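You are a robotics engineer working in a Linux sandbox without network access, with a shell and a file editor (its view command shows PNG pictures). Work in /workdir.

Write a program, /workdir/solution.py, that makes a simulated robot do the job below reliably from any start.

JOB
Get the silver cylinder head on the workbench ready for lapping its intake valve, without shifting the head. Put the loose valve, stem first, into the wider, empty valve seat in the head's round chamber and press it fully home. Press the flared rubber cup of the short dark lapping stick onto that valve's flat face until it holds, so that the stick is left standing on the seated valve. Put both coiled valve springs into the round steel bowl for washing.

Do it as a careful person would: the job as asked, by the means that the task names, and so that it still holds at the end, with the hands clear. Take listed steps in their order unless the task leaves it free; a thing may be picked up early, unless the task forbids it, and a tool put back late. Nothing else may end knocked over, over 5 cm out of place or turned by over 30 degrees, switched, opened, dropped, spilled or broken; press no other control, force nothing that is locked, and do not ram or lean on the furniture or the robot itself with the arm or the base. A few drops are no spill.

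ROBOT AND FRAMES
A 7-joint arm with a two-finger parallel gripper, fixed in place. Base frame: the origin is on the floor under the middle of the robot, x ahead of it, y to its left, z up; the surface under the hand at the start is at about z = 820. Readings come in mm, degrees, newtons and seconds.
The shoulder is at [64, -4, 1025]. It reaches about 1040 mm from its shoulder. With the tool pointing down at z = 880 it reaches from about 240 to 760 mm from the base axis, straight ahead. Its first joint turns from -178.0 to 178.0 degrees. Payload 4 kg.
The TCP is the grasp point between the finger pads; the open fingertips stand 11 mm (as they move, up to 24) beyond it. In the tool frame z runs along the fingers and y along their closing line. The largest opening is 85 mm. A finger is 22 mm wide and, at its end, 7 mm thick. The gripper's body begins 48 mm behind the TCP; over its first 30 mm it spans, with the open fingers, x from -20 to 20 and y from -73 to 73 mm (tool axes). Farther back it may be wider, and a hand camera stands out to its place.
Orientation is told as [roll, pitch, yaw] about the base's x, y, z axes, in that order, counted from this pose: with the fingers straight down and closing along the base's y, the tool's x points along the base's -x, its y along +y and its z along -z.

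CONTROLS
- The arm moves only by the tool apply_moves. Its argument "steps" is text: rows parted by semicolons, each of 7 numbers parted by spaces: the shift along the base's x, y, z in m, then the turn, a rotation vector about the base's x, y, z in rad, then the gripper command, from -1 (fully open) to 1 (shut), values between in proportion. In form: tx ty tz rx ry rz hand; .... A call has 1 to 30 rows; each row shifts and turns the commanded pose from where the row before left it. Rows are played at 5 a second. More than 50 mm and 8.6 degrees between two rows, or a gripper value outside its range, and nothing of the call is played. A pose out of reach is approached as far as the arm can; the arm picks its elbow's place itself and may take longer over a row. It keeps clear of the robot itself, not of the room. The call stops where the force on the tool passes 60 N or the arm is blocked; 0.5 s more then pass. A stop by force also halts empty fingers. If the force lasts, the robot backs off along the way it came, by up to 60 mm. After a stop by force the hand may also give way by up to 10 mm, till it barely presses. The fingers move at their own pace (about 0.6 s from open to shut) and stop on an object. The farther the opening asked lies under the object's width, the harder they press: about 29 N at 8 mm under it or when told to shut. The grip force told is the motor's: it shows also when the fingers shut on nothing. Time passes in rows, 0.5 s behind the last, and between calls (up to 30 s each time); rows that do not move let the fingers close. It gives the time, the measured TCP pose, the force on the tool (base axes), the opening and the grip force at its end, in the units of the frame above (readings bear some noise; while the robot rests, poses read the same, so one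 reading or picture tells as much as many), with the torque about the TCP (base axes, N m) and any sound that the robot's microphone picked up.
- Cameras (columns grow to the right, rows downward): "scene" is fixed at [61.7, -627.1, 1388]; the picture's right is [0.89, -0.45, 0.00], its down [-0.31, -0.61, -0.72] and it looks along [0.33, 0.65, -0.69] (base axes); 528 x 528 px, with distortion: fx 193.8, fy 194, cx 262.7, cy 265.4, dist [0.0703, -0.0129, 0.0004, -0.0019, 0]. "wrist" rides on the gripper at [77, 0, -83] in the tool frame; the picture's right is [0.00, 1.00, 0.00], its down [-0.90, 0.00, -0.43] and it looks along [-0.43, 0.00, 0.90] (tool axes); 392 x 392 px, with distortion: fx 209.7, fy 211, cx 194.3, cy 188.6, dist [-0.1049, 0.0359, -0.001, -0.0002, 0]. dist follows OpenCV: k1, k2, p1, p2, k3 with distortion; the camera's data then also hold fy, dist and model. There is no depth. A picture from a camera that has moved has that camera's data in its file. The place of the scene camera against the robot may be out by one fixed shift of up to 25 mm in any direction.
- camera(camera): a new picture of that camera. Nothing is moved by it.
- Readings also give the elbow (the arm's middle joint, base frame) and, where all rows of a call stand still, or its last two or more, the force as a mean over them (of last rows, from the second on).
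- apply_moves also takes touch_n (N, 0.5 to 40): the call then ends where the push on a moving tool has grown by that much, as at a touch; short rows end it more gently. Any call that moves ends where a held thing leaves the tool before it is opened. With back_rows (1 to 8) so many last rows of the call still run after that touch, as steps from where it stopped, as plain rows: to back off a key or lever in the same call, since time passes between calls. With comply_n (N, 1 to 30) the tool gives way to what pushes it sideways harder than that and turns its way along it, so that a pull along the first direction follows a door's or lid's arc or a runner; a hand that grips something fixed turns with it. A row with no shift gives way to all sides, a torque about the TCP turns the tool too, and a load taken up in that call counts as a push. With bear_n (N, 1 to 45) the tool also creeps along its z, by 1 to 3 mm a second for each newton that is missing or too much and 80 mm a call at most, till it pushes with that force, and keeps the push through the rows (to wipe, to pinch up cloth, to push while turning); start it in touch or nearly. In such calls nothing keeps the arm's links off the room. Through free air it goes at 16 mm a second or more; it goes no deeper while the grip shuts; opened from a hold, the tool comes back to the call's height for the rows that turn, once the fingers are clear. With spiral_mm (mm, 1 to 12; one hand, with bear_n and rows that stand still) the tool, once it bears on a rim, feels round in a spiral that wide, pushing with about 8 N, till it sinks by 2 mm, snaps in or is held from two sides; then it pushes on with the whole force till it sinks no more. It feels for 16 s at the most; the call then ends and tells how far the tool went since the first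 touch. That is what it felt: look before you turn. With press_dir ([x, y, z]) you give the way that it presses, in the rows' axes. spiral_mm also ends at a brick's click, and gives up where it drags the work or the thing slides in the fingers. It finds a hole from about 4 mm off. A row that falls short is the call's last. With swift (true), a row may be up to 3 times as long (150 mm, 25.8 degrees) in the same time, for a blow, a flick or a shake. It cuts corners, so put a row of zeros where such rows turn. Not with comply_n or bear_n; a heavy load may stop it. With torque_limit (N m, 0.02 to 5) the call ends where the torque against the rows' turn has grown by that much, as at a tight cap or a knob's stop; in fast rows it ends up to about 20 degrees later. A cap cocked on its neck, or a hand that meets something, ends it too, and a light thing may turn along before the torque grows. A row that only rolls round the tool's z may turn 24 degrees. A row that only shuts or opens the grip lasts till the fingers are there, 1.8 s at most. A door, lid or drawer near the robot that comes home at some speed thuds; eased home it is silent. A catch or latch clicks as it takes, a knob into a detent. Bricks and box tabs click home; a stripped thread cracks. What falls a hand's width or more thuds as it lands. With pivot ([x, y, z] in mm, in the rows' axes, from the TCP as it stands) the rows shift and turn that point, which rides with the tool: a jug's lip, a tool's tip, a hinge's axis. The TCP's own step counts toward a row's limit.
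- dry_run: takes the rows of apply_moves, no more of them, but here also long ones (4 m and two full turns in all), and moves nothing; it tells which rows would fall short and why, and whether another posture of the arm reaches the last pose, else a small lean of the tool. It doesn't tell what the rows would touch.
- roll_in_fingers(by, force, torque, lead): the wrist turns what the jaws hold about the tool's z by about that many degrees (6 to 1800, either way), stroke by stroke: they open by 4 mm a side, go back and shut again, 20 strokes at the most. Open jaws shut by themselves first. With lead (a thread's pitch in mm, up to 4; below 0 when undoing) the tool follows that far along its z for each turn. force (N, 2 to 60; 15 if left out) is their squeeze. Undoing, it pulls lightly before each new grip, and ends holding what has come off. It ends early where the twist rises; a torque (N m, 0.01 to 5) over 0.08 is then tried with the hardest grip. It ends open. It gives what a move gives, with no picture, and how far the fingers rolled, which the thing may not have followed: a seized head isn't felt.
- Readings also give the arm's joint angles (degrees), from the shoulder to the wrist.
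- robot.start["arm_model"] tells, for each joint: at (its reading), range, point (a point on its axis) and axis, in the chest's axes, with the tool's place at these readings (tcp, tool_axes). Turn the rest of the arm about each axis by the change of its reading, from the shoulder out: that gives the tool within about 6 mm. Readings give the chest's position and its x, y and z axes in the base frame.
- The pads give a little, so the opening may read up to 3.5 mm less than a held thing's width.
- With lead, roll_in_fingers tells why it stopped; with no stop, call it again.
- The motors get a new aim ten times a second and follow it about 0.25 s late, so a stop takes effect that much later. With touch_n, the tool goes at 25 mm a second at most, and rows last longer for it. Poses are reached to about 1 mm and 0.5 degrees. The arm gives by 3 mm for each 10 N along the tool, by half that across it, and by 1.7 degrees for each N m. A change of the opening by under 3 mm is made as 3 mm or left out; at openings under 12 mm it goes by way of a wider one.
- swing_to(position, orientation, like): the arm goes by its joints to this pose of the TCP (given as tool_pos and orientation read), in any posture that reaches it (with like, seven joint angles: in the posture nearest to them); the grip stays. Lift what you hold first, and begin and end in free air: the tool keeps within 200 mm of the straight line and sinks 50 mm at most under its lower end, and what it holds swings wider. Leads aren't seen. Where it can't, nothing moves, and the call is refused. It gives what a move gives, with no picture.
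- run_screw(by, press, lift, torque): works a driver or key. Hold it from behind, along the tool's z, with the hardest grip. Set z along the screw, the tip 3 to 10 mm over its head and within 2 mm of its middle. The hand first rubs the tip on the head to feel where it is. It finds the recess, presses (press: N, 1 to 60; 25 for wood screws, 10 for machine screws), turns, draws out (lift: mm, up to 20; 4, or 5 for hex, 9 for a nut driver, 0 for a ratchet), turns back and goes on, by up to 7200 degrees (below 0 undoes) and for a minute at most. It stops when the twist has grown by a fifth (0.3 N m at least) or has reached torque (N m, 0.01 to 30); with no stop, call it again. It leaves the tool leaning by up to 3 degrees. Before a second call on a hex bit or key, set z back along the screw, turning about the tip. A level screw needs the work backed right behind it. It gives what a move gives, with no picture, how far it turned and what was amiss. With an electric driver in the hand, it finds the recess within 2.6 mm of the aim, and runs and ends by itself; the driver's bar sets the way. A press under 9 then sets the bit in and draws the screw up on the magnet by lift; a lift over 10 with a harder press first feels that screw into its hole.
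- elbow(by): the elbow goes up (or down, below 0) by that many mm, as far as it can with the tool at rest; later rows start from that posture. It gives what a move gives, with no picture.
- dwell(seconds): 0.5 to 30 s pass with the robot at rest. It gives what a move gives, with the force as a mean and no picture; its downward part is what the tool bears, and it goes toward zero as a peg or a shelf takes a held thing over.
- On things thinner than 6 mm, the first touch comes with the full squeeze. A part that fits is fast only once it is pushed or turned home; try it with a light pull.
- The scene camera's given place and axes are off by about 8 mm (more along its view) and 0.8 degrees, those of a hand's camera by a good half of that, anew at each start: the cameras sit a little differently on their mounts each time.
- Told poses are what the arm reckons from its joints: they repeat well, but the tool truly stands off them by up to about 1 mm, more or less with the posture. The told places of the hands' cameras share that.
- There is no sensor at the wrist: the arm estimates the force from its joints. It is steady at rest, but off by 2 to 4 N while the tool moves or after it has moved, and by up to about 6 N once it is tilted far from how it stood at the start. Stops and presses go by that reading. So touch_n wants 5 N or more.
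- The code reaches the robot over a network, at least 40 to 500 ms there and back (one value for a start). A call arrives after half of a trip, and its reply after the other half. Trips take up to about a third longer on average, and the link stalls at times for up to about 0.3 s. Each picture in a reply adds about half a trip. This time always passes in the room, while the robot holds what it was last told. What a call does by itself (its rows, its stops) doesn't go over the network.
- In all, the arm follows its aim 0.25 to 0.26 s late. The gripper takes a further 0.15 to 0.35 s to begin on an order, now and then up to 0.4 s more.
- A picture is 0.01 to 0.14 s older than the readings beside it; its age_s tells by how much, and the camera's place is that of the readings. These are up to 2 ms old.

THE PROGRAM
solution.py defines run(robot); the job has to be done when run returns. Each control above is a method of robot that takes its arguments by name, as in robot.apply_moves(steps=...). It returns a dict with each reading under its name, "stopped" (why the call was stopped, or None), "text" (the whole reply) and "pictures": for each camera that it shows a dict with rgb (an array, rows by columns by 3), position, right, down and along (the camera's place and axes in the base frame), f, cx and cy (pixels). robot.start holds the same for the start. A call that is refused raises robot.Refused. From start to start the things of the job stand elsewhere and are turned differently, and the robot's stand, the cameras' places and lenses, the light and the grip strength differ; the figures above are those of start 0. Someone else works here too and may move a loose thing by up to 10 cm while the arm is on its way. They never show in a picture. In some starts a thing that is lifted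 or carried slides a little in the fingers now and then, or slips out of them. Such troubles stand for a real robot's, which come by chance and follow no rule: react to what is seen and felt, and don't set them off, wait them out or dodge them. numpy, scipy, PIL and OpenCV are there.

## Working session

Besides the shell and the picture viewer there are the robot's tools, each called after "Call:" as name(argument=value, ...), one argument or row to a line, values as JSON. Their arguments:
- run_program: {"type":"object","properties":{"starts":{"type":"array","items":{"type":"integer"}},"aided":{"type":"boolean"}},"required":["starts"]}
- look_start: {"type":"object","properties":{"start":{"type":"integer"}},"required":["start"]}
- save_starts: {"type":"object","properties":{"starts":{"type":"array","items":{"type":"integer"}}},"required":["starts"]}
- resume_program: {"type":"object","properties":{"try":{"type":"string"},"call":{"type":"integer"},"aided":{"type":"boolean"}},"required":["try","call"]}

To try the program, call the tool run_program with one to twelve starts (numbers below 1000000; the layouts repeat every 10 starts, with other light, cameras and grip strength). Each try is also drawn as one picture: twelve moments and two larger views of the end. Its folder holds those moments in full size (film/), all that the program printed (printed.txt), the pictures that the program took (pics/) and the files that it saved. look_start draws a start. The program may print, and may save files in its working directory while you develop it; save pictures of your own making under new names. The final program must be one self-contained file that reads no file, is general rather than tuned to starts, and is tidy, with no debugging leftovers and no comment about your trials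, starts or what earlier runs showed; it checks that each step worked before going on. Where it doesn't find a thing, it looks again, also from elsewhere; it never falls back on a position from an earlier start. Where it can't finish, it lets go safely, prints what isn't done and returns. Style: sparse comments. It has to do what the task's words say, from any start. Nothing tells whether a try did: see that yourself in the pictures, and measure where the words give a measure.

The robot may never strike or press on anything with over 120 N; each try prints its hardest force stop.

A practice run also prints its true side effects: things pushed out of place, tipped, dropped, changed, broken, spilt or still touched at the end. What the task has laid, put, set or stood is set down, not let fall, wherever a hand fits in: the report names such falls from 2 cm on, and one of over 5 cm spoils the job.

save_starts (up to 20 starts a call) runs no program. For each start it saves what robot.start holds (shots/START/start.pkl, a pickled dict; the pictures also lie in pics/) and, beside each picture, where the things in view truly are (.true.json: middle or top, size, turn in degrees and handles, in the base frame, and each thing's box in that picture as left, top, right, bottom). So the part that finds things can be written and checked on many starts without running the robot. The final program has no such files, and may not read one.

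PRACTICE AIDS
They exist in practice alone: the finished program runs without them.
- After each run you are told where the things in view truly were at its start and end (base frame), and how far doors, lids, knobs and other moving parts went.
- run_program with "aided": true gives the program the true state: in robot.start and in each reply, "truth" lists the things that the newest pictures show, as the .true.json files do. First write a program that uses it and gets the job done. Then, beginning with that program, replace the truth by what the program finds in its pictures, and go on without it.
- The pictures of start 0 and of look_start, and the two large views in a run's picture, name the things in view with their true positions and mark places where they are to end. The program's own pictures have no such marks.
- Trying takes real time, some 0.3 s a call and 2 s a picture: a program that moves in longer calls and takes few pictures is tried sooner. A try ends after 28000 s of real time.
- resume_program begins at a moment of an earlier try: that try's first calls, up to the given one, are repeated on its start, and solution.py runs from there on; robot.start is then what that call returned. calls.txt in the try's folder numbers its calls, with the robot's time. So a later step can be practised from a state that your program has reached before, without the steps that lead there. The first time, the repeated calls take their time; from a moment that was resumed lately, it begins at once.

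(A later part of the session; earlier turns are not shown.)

```bash
cd /workdir && ls -la . dev tmp runs | head -120 && cat dev/p1_geometry.py
```

```text
.:
total 48
drwxr-xr-x  8 agent agent 4096 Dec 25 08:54 .
drwxr-xr-x 22 root  root  4096 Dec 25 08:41 ..
drwxr-xr-x  2 agent agent 4096 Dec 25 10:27 dev
drwxr-xr-x  2 agent agent 4096 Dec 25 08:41 pics
drwxr-xr-x 27 agent agent 4096 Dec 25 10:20 runs
drwxr-xr-x 22 agent agent 4096 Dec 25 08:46 shots
-rw-r--r--  1 agent agent 6800 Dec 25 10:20 solution.py
drwxr-xr-x  3 agent agent 4096 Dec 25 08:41 start0
drwxr-xr-x  2 agent agent 4096 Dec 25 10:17 tmp

dev:
total 132
drwxr-xr-x 2 agent agent  4096 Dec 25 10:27 .
drwxr-xr-x 8 agent agent  4096 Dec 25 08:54 ..
-rw-r--r-- 1 agent agent  4479 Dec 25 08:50 base.py
-rw-r--r-- 1 agent agent   436 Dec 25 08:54 crop.py
-rw-r--r-- 1 agent agent   505 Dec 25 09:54 data.py
-rw-r--r-- 1 agent agent   962 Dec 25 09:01 dbg.py
-rw-r--r-- 1 agent agent  1468 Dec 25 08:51 ex1.py
-rw-r--r-- 1 agent agent  1926 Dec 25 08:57 ex2.py
-rw-r--r-- 1 agent agent  1432 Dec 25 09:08 ex3.py
-rw-r--r-- 1 agent agent   549 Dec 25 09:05 ex4.py
-rw-r--r-- 1 agent agent   939 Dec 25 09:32 ex5.py
-rw-r--r-- 1 agent agent  7408 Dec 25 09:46 ex6.py
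-rw-r--r-- 1 agent agent  1359 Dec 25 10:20 ex7.py
-rw-r--r-- 1 agent agent   343 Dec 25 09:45 logview.py
-rw-r--r-- 1 agent agent  1348 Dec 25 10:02 off.py
-rw-r--r-- 1 agent agent 10499 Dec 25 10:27 p1_geometry.py
-rw-r--r-- 1 agent agent 11437 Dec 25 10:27 p2_vision.py
-rw-r--r-- 1 agent agent   421 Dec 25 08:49 sheet.py
-rw-r--r-- 1 agent agent   620 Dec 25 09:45 tags.py
-rw-r--r-- 1 agent agent 15883 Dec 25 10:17 v0.py
-rw-r--r-- 1 agent agent 15883 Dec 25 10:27 v0_old.py

runs:
total 108
drwxr-xr-x 27 agent agent 4096 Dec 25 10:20 .
drwxr-xr-x  8 agent agent 4096 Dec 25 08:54 ..
drwxr-xr-x  3 agent agent 4096 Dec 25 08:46 002_start1
drwxr-xr-x  4 agent agent 4096 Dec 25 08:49 003_start8
drwxr-xr-x  4 agent agent 4096 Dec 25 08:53 004_start8
drwxr-xr-x  4 agent agent 4096 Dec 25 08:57 005_start8
drwxr-xr-x  4 agent agent 4096 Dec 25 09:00 006_start8
drwxr-xr-x  4 agent agent 4096 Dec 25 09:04 007_start8
drwxr-xr-x  4 agent agent 4096 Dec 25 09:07 008_start17
drwxr-xr-x  4 agent agent 4096 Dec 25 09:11 009_start8
drwxr-xr-x  4 agent agent 4096 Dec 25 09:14 010_start8
drwxr-xr-x  4 agent agent 4096 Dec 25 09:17 011_start8
drwxr-xr-x  4 agent agent 4096 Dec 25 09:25 012_start8
drwxr-xr-x  4 agent agent 4096 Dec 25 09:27 013_start8
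drwxr-xr-x  4 agent agent 4096 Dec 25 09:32 014_start8
drwxr-xr-x  4 agent agent 4096 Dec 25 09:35 015_start8
drwxr-xr-x  4 agent agent 4096 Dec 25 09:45 016_start0
drwxr-xr-x  4 agent agent 4096 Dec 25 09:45 016_start3
drwxr-xr-x  4 agent agent 4096 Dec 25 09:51 017_start21
drwxr-xr-x  4 agent agent 4096 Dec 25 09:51 017_start22
drwxr-xr-x  4 agent agent 4096 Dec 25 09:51 017_start24
drwxr-xr-x  4 agent agent 4096 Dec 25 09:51 017_start25
drwxr-xr-x  4 agent agent 4096 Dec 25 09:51 017_start26
drwxr-xr-x  4 agent agent 4096 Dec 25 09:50 017_start27
drwxr-xr-x  4 agent agent 4096 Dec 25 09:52 017_start29
drwxr-xr-x  4 agent agent 4096 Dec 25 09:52 017_start33
drwxr-xr-x  4 agent agent 4096 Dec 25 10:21 018_start8

tmp:
total 16240
drwxr-xr-x 2 agent agent    4096 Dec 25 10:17 .
drwxr-xr-x 8 agent agent    4096 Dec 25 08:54 ..
-rw-r--r-- 1 agent agent 3263007 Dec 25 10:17 a.png
-rw-r--r-- 1 agent agent 5203003 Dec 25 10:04 b.png
-rw-r--r-- 1 agent agent    1558 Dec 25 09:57 cal0.json
-rw-r--r-- 1 agent agent    2535 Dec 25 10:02 cal1.json
-rw-r--r-- 1 agent agent     900 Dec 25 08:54 cam.py
-rw-r--r-- 1 agent agent  275728 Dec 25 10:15 res.json
-rw-r--r-- 1 agent agent 2420466 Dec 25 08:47 scenes0.png
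-rw-r--r-- 1 agent agent 2510464 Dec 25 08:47 scenes1.png
-rw-r--r-- 1 agent agent    2108 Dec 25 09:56 t.py
-rw-r--r-- 1 agent agent     653 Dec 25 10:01 t1.py
-rw-r--r-- 1 agent agent    1358 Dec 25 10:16 t10.py
-rw-r--r-- 1 agent agent    1140 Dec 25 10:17 t11.py
-rw-r--r-- 1 agent agent    1283 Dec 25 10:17 t12.py
-rw-r--r-- 1 agent agent    2915 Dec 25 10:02 t2.py
-rw-r--r-- 1 agent agent    1424 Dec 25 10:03 t3.py
-rw-r--r-- 1 agent agent     588 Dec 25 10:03 t4.py
-rw-r--r-- 1 agent agent    1506 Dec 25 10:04 t5.py
-rw-r--r-- 1 agent agent     539 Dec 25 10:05 t6.py
-rw-r--r-- 1 agent agent    2138 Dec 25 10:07 t7.py
-rw-r--r-- 1 agent agent    2075 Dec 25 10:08 t8.py
-rw-r--r-- 1 agent agent     775 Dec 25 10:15 t9.py
-rw-r--r-- 1 agent agent 2872221 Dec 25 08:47 wrists.png
"""Seats the intake valve, sticks the lapping stick onto it and puts both valve springs into the bowl.

Lengths are in mm and angles in degrees, in the robot's base frame unless said otherwise.
"""
import copy
import functools
import itertools
from collections import namedtuple

import cv2
import numpy as np
from scipy import fft, ndimage
from scipy.spatial.transform import Rotation as Rot

X, Y, Z = np.eye(3)
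DOWN = np.diag([-1.0, 1.0, -1.0])
SHOULDER = np.array([64.0, -4.0, 1025.0])
BENCH_Z = 820.0


class Stuck(Exception):
    """A step cannot be done."""


class Dropped(Exception):
    """The held part has left the fingers."""


# ---------------------------------------------------------------- geometry

def unit(v):
    v = np.asarray(v, float)
    return v / np.maximum(np.linalg.norm(v, axis=-1, keepdims=True), 1e-9)


def apart(a, b):
    """Distance in plan."""
    return float(np.hypot(a[0] - b[0], a[1] - b[1]))


def wrap(angle):
    return (angle + 180) % 360 - 180


def turn(axis, angle):
    return cv2.Rodrigues(unit(axis) * np.radians(angle))[0]


def heading(yaw, pitch=0.0):
    a, b = np.broadcast_arrays(np.radians(yaw), np.radians(pitch))
    return np.stack([np.cos(a) * np.cos(b), np.sin(a) * np.cos(b), np.sin(b)], -1)


def bearing(v):
    return float(np.degrees(np.arctan2(v[1], v[0])))


def tool_axes(yaw, lean=0.0):
    """Fingers down and turned by yaw; a lean below 0 swings the fingertips toward the camera's side."""
    return turn(Z, yaw) @ turn(Y, -lean) @ DOWN


def yaw_of(R):
    return bearing(R[:, 1]) - 90


def easy_yaw(p):
    """The yaw that leaves the wrist in the middle of its range, with the camera on the far side."""
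    return bearing(p - SHOULDER) + 180


def transit(p0, R0, p1, R1):
    """Poses from one pose to another, turning the way that does not wind up the wrist."""
    y0, y1 = yaw_of(R0), yaw_of(R1)
    swing = wrap(y1 - easy_yaw(p1)) - wrap(y0 - easy_yaw(p0)) + wrap(easy_yaw(p1) - easy_yaw(p0))
    start = turn(Z, -y0) @ R0
    tilt = Rot.from_matrix(turn(Z, -y1) @ R1 @ start.T).as_rotvec()
    count = int(min(24, max(apart(p0, p1) / 30, abs(swing) / 14, np.degrees(np.linalg.norm(tilt)) / 14))) + 2
    return [(p0 + t * (p1 - p0), turn(Z, y0 + t * swing) @ cv2.Rodrigues(t * tilt)[0] @ start)
            for t in np.linspace(0, 1, count)]


def corners(x, y, z):
    return np.array(list(itertools.product(x, y, z)), float)


def to_base(pose, q):
    """Points of a level frame at pose = (x, y, z, yaw), in the base frame."""
    return pose[:3] + np.asarray(q, float) @ turn(Z, pose[3]).T


def to_local(pose, P):
    return (P - pose[:3]) @ turn(Z, pose[3])


def box_distance(q, low, high):
    d = np.maximum(np.subtract(low, q), q - high)
    return np.linalg.norm(np.maximum(d, 0), axis=-1) + np.minimum(d.max(-1), 0)


def line_distance(q, a, b):
    q, ab = q - a, np.subtract(b, a)
    return np.linalg.norm(q - np.clip(q @ ab / (ab @ ab), 0, 1)[..., None] * ab, axis=-1)


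# ---------------------------------------------------------------- shapes

def ring(x, y, r, sign, step=2.0):
    """Edge points (x, y, nx, ny, sign) on a circle; sign 1 is brighter outside, -1 inside, 0 either."""
    n = heading(np.linspace(0, 360, max(12, int(2 * np.pi * r / step)), endpoint=False) + 0.1)[:, :2]
    return np.c_[(x, y) + r * n, n, np.full(len(n), sign)]


def side(a, b, sign, step=2.0):
    """Edge points on a line; outside is to the right of the way from a to b."""
    a, b = np.array(a, float), np.array(b, float)
    p = np.linspace(a, b, max(2, int(np.linalg.norm(b - a) / step)))
    d = unit(b - a)
    return np.c_[p, np.tile([d[1], -d[0], sign], (len(p), 1))]


def rounded_box(a, b, r, sign):
    arcs = ring(0, 0, r, sign, 3.0)
    arcs[:, :2] += np.sign(arcs[:, :2]) * [a - r, b - r]
    return np.vstack([arcs] + [side((k * a, k * (r - b)), (k * a, k * (b - r)), sign, 3.0) for k in (1, -1)]
                     + [side((k * (a - r), k * b), (k * (r - a), k * b), sign, 3.0) for k in (1, -1)])


class Body:
    """A turned part. Its profile lists (distance from the top end, radius, edge sign from there on)."""

    def __init__(self, profile, face=None):
        self.s, self.r, signs = np.array(profile, float).T
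        self.length, self.face = self.s[-1], face
        points = np.c_[self.s, self.r]
        normals = np.r_[[[-1, 0]], unit(np.diff(points, axis=0))[:, ::-1] * [-1, 1], [[1, 0]]]
        sides, rims = [], []
        for i, (p, before, n) in enumerate(zip(points, normals, normals[1:])):
            if before[0] * n[1] - before[1] * n[0] < -0.3:
                angles = np.linspace(0, 2 * np.pi, int(max(12, 4 * p[1])), endpoint=False) + 0.05
                rims += [(*p, *unit(before + n), signs[i], a) for a in angles]
            if n[1] > 0.2:
                count = int(max(1, np.linalg.norm(points[i + 1] - p) / 1.5))
                sides += [(*(p + (points[i + 1] - p) * (k + 0.5) / count), *n, signs[i], hand)
                          for k in range(count) for hand in (-1, 1)]
        self.sides, self.rims = np.array(sides), np.array(rims)

    def outline(self, top, axis, view):
        """Pixels, normals and edge signs of the outline; the sign is nan where it is hidden."""
        eye = view.pose()[0]
        level = (eye - top) @ axis
        away = top + level * axis - eye
        s, r, ns, nr, sign, _ = np.r_[self.sides, self.rims].T
        k = len(self.sides)
        sin = (-ns[:k] * (s[:k] - level) / nr[:k] - r[:k]) / max(np.linalg.norm(away), 1e-3)
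        keep = np.r_[np.abs(sin) < 0.95, np.ones(len(self.rims), bool)]
        sin = np.clip(sin, -1, 1)
        cos = np.r_[self.sides[:, 5] * np.sqrt(1 - sin ** 2), np.cos(self.rims[:, 5])]
        out = np.outer(cos, np.cross(axis, unit(away))) + np.outer(np.r_[sin, np.sin(self.rims[:, 5])], unit(away))
        P = top + s[:, None] * axis + r[:, None] * out
        ray = unit(P - eye)
        N = ns[:, None] * axis + nr[:, None] * out
        across = unit(np.cross(np.cross(axis, out[k:]), ray[k:]))
        N[k:] = across * np.sign((across * N[k:]).sum(1))[:, None]
        t = np.r_[-np.geomspace(0.6, 70, 20), np.geomspace(0.6, 70, 20)]
        q = (P + 0.2 * N - top)[:, None] + t[:, None] * ray[:, None]
        along = q @ axis
        keep &= ((q * q).sum(2) - along ** 2 >= np.interp(along, self.s, self.r, 0, 0) ** 2 - 1e-6).all(1)
        if self.face is not None and level < -5:
            N[s == 0] *= np.sign((N * out).sum(1))[s == 0, None]
            keep, sign = keep | (s == 0), np.where(s == 0, self.face, sign)
        uv = view.project(P)
        return uv, unit(view.project(P + 0.3 * N) - uv), np.where(keep, sign, np.nan)

    def footprint(self):
        """The outline from above when it lies along x, centred."""
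        s, r, ns, nr, sign, hand = self.sides.T
        ends = [side((0, self.r[0] - 1), (0, 1 - self.r[0]), sign[0], 1.5),
                side((self.length, 1 - self.r[-1]), (self.length, self.r[-1] - 1), sign[-1], 1.5)]
        return np.vstack([np.c_[s, r * hand, ns, nr * hand, sign]] + ends) - [self.length / 2, 0, 0, 0, 0]


# The head's frame lies on its top face, with x toward the chain slot.
HEAD = np.vstack([ring(29.28, -32.58, 4.18, 1), ring(-29.52, -32.66, 4.16, 1), ring(31.19, 27.22, 4.16, 1),
                  ring(-32.62, 27.13, 4.57, 1), ring(74.11, -39.49, 2.75, 1), ring(-3.71, 0.28, 26.98, 1),
                  side((62.69, -38), (62.56, 42), 1), side((47.57, 42), (47.7, -38), 1),
                  side((51.5, -41.96), (59, -41.96), 1), side((59, 46.66), (51.5, 46.66), 1),
                  side((74.17, -14), (70.73, 48), -1), side((62, 56.48), (44, 56.48), -1),
                  side((81.88, -46), (83.13, -32), -1)])
HEAD_HEIGHT = 90.0
HEAD_BOXES = [((-64, -56, -90), (86, 57, 0)), ((-29, -92, -90), (27, 83, -18))]
GUIDE = np.array([-0.58, -13.13, -32.0])
SEAT = np.array([-0.58, -13.13, -8.5])
EXHAUST = np.array([-0.5, 13.0, -8.5])
BARE_PATCH = np.array([36.0, -3.0, 0.0])

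BOWL, BOWL_HEIGHT = np.r_[ring(0, 0, 72.5, -1, 3.0), ring(0, 0, 65.3, 1, 3.0)], 59.0
TRAY, TRAY_HEIGHT = np.r_[rounded_box(119.8, 79.8, 31, -1), rounded_box(109.5, 69.5, 21, 1)], 44.0

TULIP = [(0, 12.5, 1), (1.2, 12.5, 1), (3.2, 10.4, 1), (4.2, 7.5, 1), (5.5, 5, 1), (7.5, 3.6, 1), (11, 2.8, 1)]
CUP = [(54.9, 3.7, 1), (55, 4.8, 1), (61.5, 6, 1), (65, 8.8, 1), (66, 8.8, 1)]
SOCKET = [(0, 5.9, 1), (17, 5.9, 1), (17.1, 3.7, 1)]
SPRING = Body([(0, 10, 1), (36, 10, 1)])
HELD_BODIES = {"valve": Body(TULIP + [(18.5, 2.5, 1), (66.8, 2.5, 1), (68, 1.7, 1)], face=0),
               "stick": Body(SOCKET + CUP, face=0), "spring": SPRING}
WIDTHS = {"valve": 25.0, "stick": 12.0, "spring": 20.5}

# How a part can rest: its looks then, the height of its top end, its pitch, and where along it to grip.
Rest = namedtuple("Rest", "kind body rise pitch grip")
RESTS = [Rest("valve", Body(TULIP + [(18.4, 2.5, 1), (18.5, 1.9, -1), (68, 1.8, -1)]), 12.4, -8.4, 0.7),
         Rest("stick", Body(SOCKET + CUP, face=-1), 66, -90, 10),
         Rest("stick", Body([(0, 4.5, -1), (17, 4.5, -1), (17.1, 3.9, 1)] + CUP), 6, 2.6, 9),
         Rest("spring", SPRING, 36, -90, 10),
         Rest("spring", SPRING, 10.3, 0, 18)]


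def fingertip(gap):
    return float(np.interp(gap, [0, 25, 45, 65, 85], [23.8, 23.6, 21.7, 17.8, 11.3]))


def finger_parts(gap):
    """Convex parts of both fingers, in the tool frame."""
    g, t = gap / 2, fingertip(gap)
    base = corners((-15, 15), (g, g + 25), (t - 59, t - 40))
    parts = [np.r_[corners((-11, 11), (g, g + 7.5), (t,)), corners((-11, 11), (g, g + 13), (t - 40,))], base,
             np.r_[base, corners((-19, 19), (8, 60 + gap / 6.5), (-95, -65))]]
    return parts + [p * [1, -1, 1] for p in parts]


@functools.lru_cache(None)
def hand_points(gap):
    """Points all over the hand, its camera and the wrist, in the tool frame."""
    wrist = np.vstack([44 * heading(np.arange(0, 360, 45)) + z * Z for z in (-100, -350)])
    parts = finger_parts(gap) + [wrist, corners((30, 98), (-18, 18), (-117, -85)),
                                 corners((-53, -30), (-18, 18), (-115, -82)), corners((0, 75), (-45, 45), (-180, -145))]
    points = np.vstack(parts + [np.linspace(a, b, 2 + int(np.linalg.norm(a - b) / 5))
                                for part in parts for a, b in itertools.combinations(part, 2)])
    cell = np.select([points[:, 2:] > -18, points[:, 2:] > -125], [4.0, 11.0], 30.0)
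    return points[np.unique(np.c_[np.round(points / cell), cell], axis=0, return_index=True)[1]]
```

```bash
cd /workdir && cat dev/p2_vision.py
```

```text
# ---------------------------------------------------------------- vision

class View:
    """A picture of the hand camera at the tool pose p, R."""

    def __init__(self, pic, p, R, gap, camera):
        self.p, self.R, self.camera = p, R, camera
        self.f = np.array([pic["f"], pic.get("fy", pic["f"])])
        self.c = np.array([pic["cx"], pic["cy"]])
        self.dist = np.array(pic.get("dist", np.zeros(5)), float)
        self.set_gray(cv2.GaussianBlur(np.asarray(pic["rgb"], np.float32), (0, 0), 0.6).mean(2))
        self.open = np.ones_like(self.gray)
        for part in finger_parts(gap) + [corners((-20, 20), (-38, 38), (-95, -57))]:
            self.hide(p + part @ R.T)

    def set_gray(self, gray):
        self.gray, self.tone = gray, np.log(gray + 10)

    def hide(self, points):
        hull = cv2.convexHull(np.round(self.project(points)).astype(np.int32))
        self.open = cv2.polylines(cv2.fillConvexPoly(self.open.copy(), hull, 0), [hull], True, 0, 3)

    def pose(self):
        place, axes = self.camera.mount()
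        return self.p + self.R @ place, self.R @ axes

    def project(self, P):
        eye, axes = self.pose()
        q = (P - eye) @ axes
        n = q[..., :2] / np.maximum(q[..., 2:], 5.0)
        k1, k2, p1, p2, k3 = self.dist
        x, y = np.clip(n[..., 0], -1.3, 1.3), np.clip(n[..., 1], -1.3, 1.3)
        r = np.minimum(x * x + y * y, 2.2)
        skew = np.stack([2 * p1 * x * y + p2 * (r + 2 * x * x), p1 * (r + 2 * y * y) + 2 * p2 * x * y], -1)
        return (n * (1 + r * (k1 + r * (k2 + r * k3)))[..., None] + skew) * self.f + self.c

    def middle(self, z):
        """Where the middle of the picture's open part lies at height z."""
        eye, axes = self.pose()
        ray = axes @ [0, -0.1, 1]
        return eye + ray * (z - eye[2]) / min(ray[2], -0.2)

    def scale(self, P):
        return self.f[0] / np.linalg.norm(P - self.pose()[0])

    def read(self, image, uv, outside="nearest"):
        return ndimage.map_coordinates(image, [uv[..., 1], uv[..., 0]], order=1, mode=outside)

    def shows(self, uv):
        return self.read(self.open, uv, "constant") > 0.99

    def edges(self, uv, normal, sign, reach):
        """For each outline point: how far along its normal the nearest edge lies, and how clear it is."""
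        t = np.arange(-reach - 1, reach + 1.01, 0.5)
        g = self.read(self.gray, uv[:, None] + t[:, None] * normal[:, None])
        slope, t, rows = g[:, 2:] - g[:, :-2], t[1:-1], np.arange(len(uv))
        slope = np.where(sign[:, None] == 0, np.abs(slope), slope * sign[:, None])
        i = 1 + np.argmax((slope * np.exp(-0.5 * (t / reach) ** 2))[:, 1:-1], 1)
        for _ in range(2):
            i = np.clip(i + np.argmax([slope[rows, i + k] for k in (-1, 0, 1)], 0) - 1, 1, len(t) - 2)
        a, b, c = (slope[rows, i + k] for k in (-1, 0, 1))
        offset = t[i] + 0.25 * np.clip((a - c) / np.minimum(a - 2 * b + c, -1e-6), -2, 2)
        return offset, np.clip(6 * b / (g[rows, i + 1] + 25) - 0.2, 0, 1) * (b >= np.maximum(a, c))


class Camera:
    """The hand camera's mount: as given at the start, plus a fitted shift and turn."""

    def __init__(self, pic, p, R):
        axes = np.array([pic["right"], pic["down"], pic["along"]], float).T
        self.place, self.axes = R.T @ (pic["position"] - p), Rot.from_matrix(R.T @ axes).as_matrix()
        self.fix = np.zeros(6)

    def mount(self):
        return self.place + self.axes @ self.fix[:3], self.axes @ cv2.Rodrigues(np.radians(self.fix[3:]))[0]


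def fit_edges(outline, x, sigma, views, reaches):
    """Adjusts x till outline(x, view) lies on the pictures' edges; also gives the share of it that does."""
    x = np.array(x, float)
    start, sigma = x.copy(), np.array(sigma, float)
    for reach in reaches:
        H, g = np.diag(sigma ** -2.0), (start - x) / sigma ** 2
        found = visible = 0.0
        for view in views:
            uv, normal, sign = outline(x, view)
            offset, clear = view.edges(uv, normal, np.nan_to_num(sign), reach)
            seen = view.shows(uv) & view.shows(uv + offset[:, None] * normal) & ~np.isnan(sign)
            if seen.any():
                J = np.stack([((outline(x + d, view)[0] - uv) * normal).sum(1) / 0.02 for d in 0.02 * np.eye(len(x))], 1)
                w = seen * clear / (1 + (offset / (0.3 * reach)) ** 2) ** 2
                H += J.T @ (J * w[:, None])
                g += J.T @ (w * offset)
                found += (seen * clear * np.exp(-offset ** 2)).sum()
                visible += seen.sum()
        x += np.linalg.solve(H, g)
    return x, found / max(visible, 40)


def contrast(view, uv, normal, sign, scale):
    """How well light and dark match an outline and how plain its surroundings are; None if it is hidden."""
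    uv, normal, sign = (a[np.abs(sign) == 1] for a in (uv, normal, sign))
    weight = 1 / (np.linalg.norm(uv[:, None] - uv, axis=2) < 1.5).sum(1)
    step = normal * max(1.3, 1.2 * scale)
    seen = view.shows(uv + step) & view.shows(uv - step)
    if weight @ seen <= 0.6 * weight.sum():
        return None
    good = np.tanh(sign * (view.read(view.tone, uv + step) - view.read(view.tone, uv - step)) / 0.25)
    parts = [np.average(good[m], weights=weight[m]) for m in (seen & (sign > 0), seen & (sign < 0)) if m.any()]
    around = view.read(view.tone, uv + 3 * step)[seen]
    plain = np.average(np.exp(-((around - np.median(around)) / 0.4) ** 2), weights=weight[seen])
    return float(0.5 * (np.mean(parts) + min(parts))), float(plain)


def flat_outline(shape, pose, view):
    """Pixels, normals and edge signs of a level shape at pose = (x, y, z, yaw)."""
    axes = turn(Z, pose[3])[:, :2]
    P = pose[:3] + shape[:, :2] @ axes.T
    uv = view.project(P)
    along = unit(view.project(P + (shape[:, [3, 2]] * [-0.5, 0.5]) @ axes.T) - uv)
    return uv, along[:, ::-1] * [-1, 1], shape[:, 4]


def fit_flat(shape, pose, sigma, views, reaches=(4, 3, 2, 2)):
    return fit_edges(lambda x, view: flat_outline(shape, x, view), pose, sigma, views, reaches)


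def find_flat(shape, z, view, yaws, cell, count, near=None):
    """The best few (score, pose) of a level shape at height z, by matching the directions of its edges."""
    mid, size = (view.middle(z), 480) if near is None else (near, 240)
    steps = (np.arange(size) - size // 2) * cell
    grid = np.stack(np.broadcast_arrays(mid[0] + steps[None], mid[1] + steps[:, None], z), -1)
    uv = view.project(grid)
    gy, gx = np.gradient(cv2.GaussianBlur(view.read(view.tone, uv), (0, 0), 0.9))
    spectrum = fft.fft2(((gx + 1j * gy) / (np.hypot(gx, gy) + 0.04) * view.shows(uv)).astype(np.complex64))
    best, angle = np.zeros((size, size), np.float32), np.zeros((size, size))
    for yaw in yaws:
        spin = np.exp(1j * np.radians(yaw))
        p = np.round((shape[:, 0] + 1j * shape[:, 1]) * spin / cell)
        kernel = np.zeros((size, size), np.complex64)
        np.add.at(kernel, (p.imag.astype(int), p.real.astype(int)), (shape[:, 2] + 1j * shape[:, 3]) * spin * shape[:, 4])
        score = fft.ifft2(spectrum * np.conj(fft.fft2(kernel))).real / len(shape)
        angle[score > best] = yaw
        best = np.maximum(best, score)
    i, j = np.nonzero((best == cv2.dilate(best, np.ones((11, 11)))) & (best > 0.1))
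    return [(float(best[i[k], j[k]]), np.r_[grid[i[k], j[k]], angle[i[k], j[k]]])
            for k in np.argsort(-best[i, j])[:count]]


class Part:
    """A small part at rest on a floor; x holds the place of its middle and the bearing of its axis."""

    def __init__(self, rest, x, floor):
        self.rest, self.x, self.floor = rest, np.array(x, float), floor
        self.kind, self.body, self.standing = rest.kind, rest.body, rest.pitch == -90
        self.score = 0.0

    def pose(self, x=None):
        x = self.x if x is None else x
        axis = heading(x[2], self.rest.pitch)
        return np.r_[x[:2] - axis[:2] * self.body.length / 2, self.floor + self.rest.rise], axis

    def at(self, s):
        top, axis = self.pose()
        return top + s * axis

    @property
    def middle(self):
        return self.at(self.body.length / 2)

    def rate(self, views):
        """Scores it in the views that show it; a single view counts for less."""
        marks = [contrast(v, *self.body.outline(*self.pose(), v), v.scale(self.middle)) for v in views]
        marks = [match * (0.4 + 0.6 * plain) for match, plain in filter(None, marks)]
        self.score = sum(marks) / (len(marks) + 0.3 * (len(marks) < min(2, len(views))) + 1e-9)
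        return self.score

    def fit(self, views, reaches=(3, 2, 2)):
        self.x = fit_edges(lambda x, v: self.body.outline(*self.pose(x), v), self.x, (4, 4, 8), views, reaches)[0]
        return self.rate(views)


def rough_poses(rest, view, floor, near):
    body = rest.body
    if rest.pitch == -90:
        ends = [(ring(0, 0, body.r[0], body.face or 1, 1.5), rest.rise), (ring(0, 0, body.r[-1], 1, 1.5), 1)]
        return [pose for shape, z in ends for _, pose in find_flat(shape, floor + z, view, [0], 1.5, 12, near)]
    z = floor + rest.rise + np.sin(np.radians(rest.pitch)) * body.length / 2
    return [pose for _, pose in find_flat(body.footprint(), z, view, range(0, 360, 5), 1.5, 8, near)]


class Held:
    """A part in the fingers; x holds its top end in the tool frame, its pivot about y and its skew."""

    def __init__(self, part, p, R):
        top, axis = part.pose()
        axis = R.T @ axis
        self.part, self.body = part, HELD_BODIES[part.kind]
        self.x = np.r_[R.T @ (top - p) * [1, 0, 1], bearing(axis[[2, 0]]), np.degrees(np.arcsin(axis[1]))]

    def pose(self, x=None):
        x = self.x if x is None else x
        return x[:3], heading(x[3], x[4])[[1, 2, 0]]

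    @property
    def end(self):
        top, axis = self.pose()
        return top + self.body.length * axis

    def points(self):
        top, axis = self.pose()
        around = heading(np.arange(0, 360, 45))[:, :2] @ [Y, np.cross(axis, Y)]
        s = np.linspace(0, self.body.length, 6)
        return np.vstack([top + a * axis + r * around for a, r in zip(s, np.interp(s, self.body.s, self.body.r))])

    def upright(self, yaw):
        """Tool axes that point the part straight down."""
        return turn(Z, yaw) @ turn(X, -self.x[4]) @ turn(Y, -self.x[3]) @ DOWN

    def outline(self, x, view):
        top, axis = self.pose(x)
        return self.body.outline(view.p + view.R @ top, view.R @ axis, view)

    def measure(self, views):
        """Fits the pose to pictures with different backgrounds, of which the brightest is kept."""
        view = copy.copy(views[0])
        view.set_gray(np.max([v.gray for v in views], 0))
        trials = []
        for pivot in (0, -5, 5, -10, 10, -16, 16, -24, 24):
            x, share = fit_edges(self.outline, self.x + [0, 0, 0, pivot, 0], (2, 0.7, 2, 5, 3), [view], (6, 4, 3, 2, 2))
            uv, normal, sign = self.outline(x, view)
            end = view.project(view.p + view.R @ (x[:3] + self.body.length * self.pose(x)[1]))
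            near_end = np.linalg.norm(uv - end, axis=1) < 2 * self.body.r[-1] + 3
            match = contrast(view, uv, normal, np.where(near_end, sign, np.nan), 1.5)
            trials.append((share + 0.5 * (match[0] if match else 0) - 0.002 * abs(x[3] - self.x[3]), x))
        score, x = max(trials, key=lambda t: t[0])
        if score > 0.5:
            self.x = x
        return score > 0.5
```

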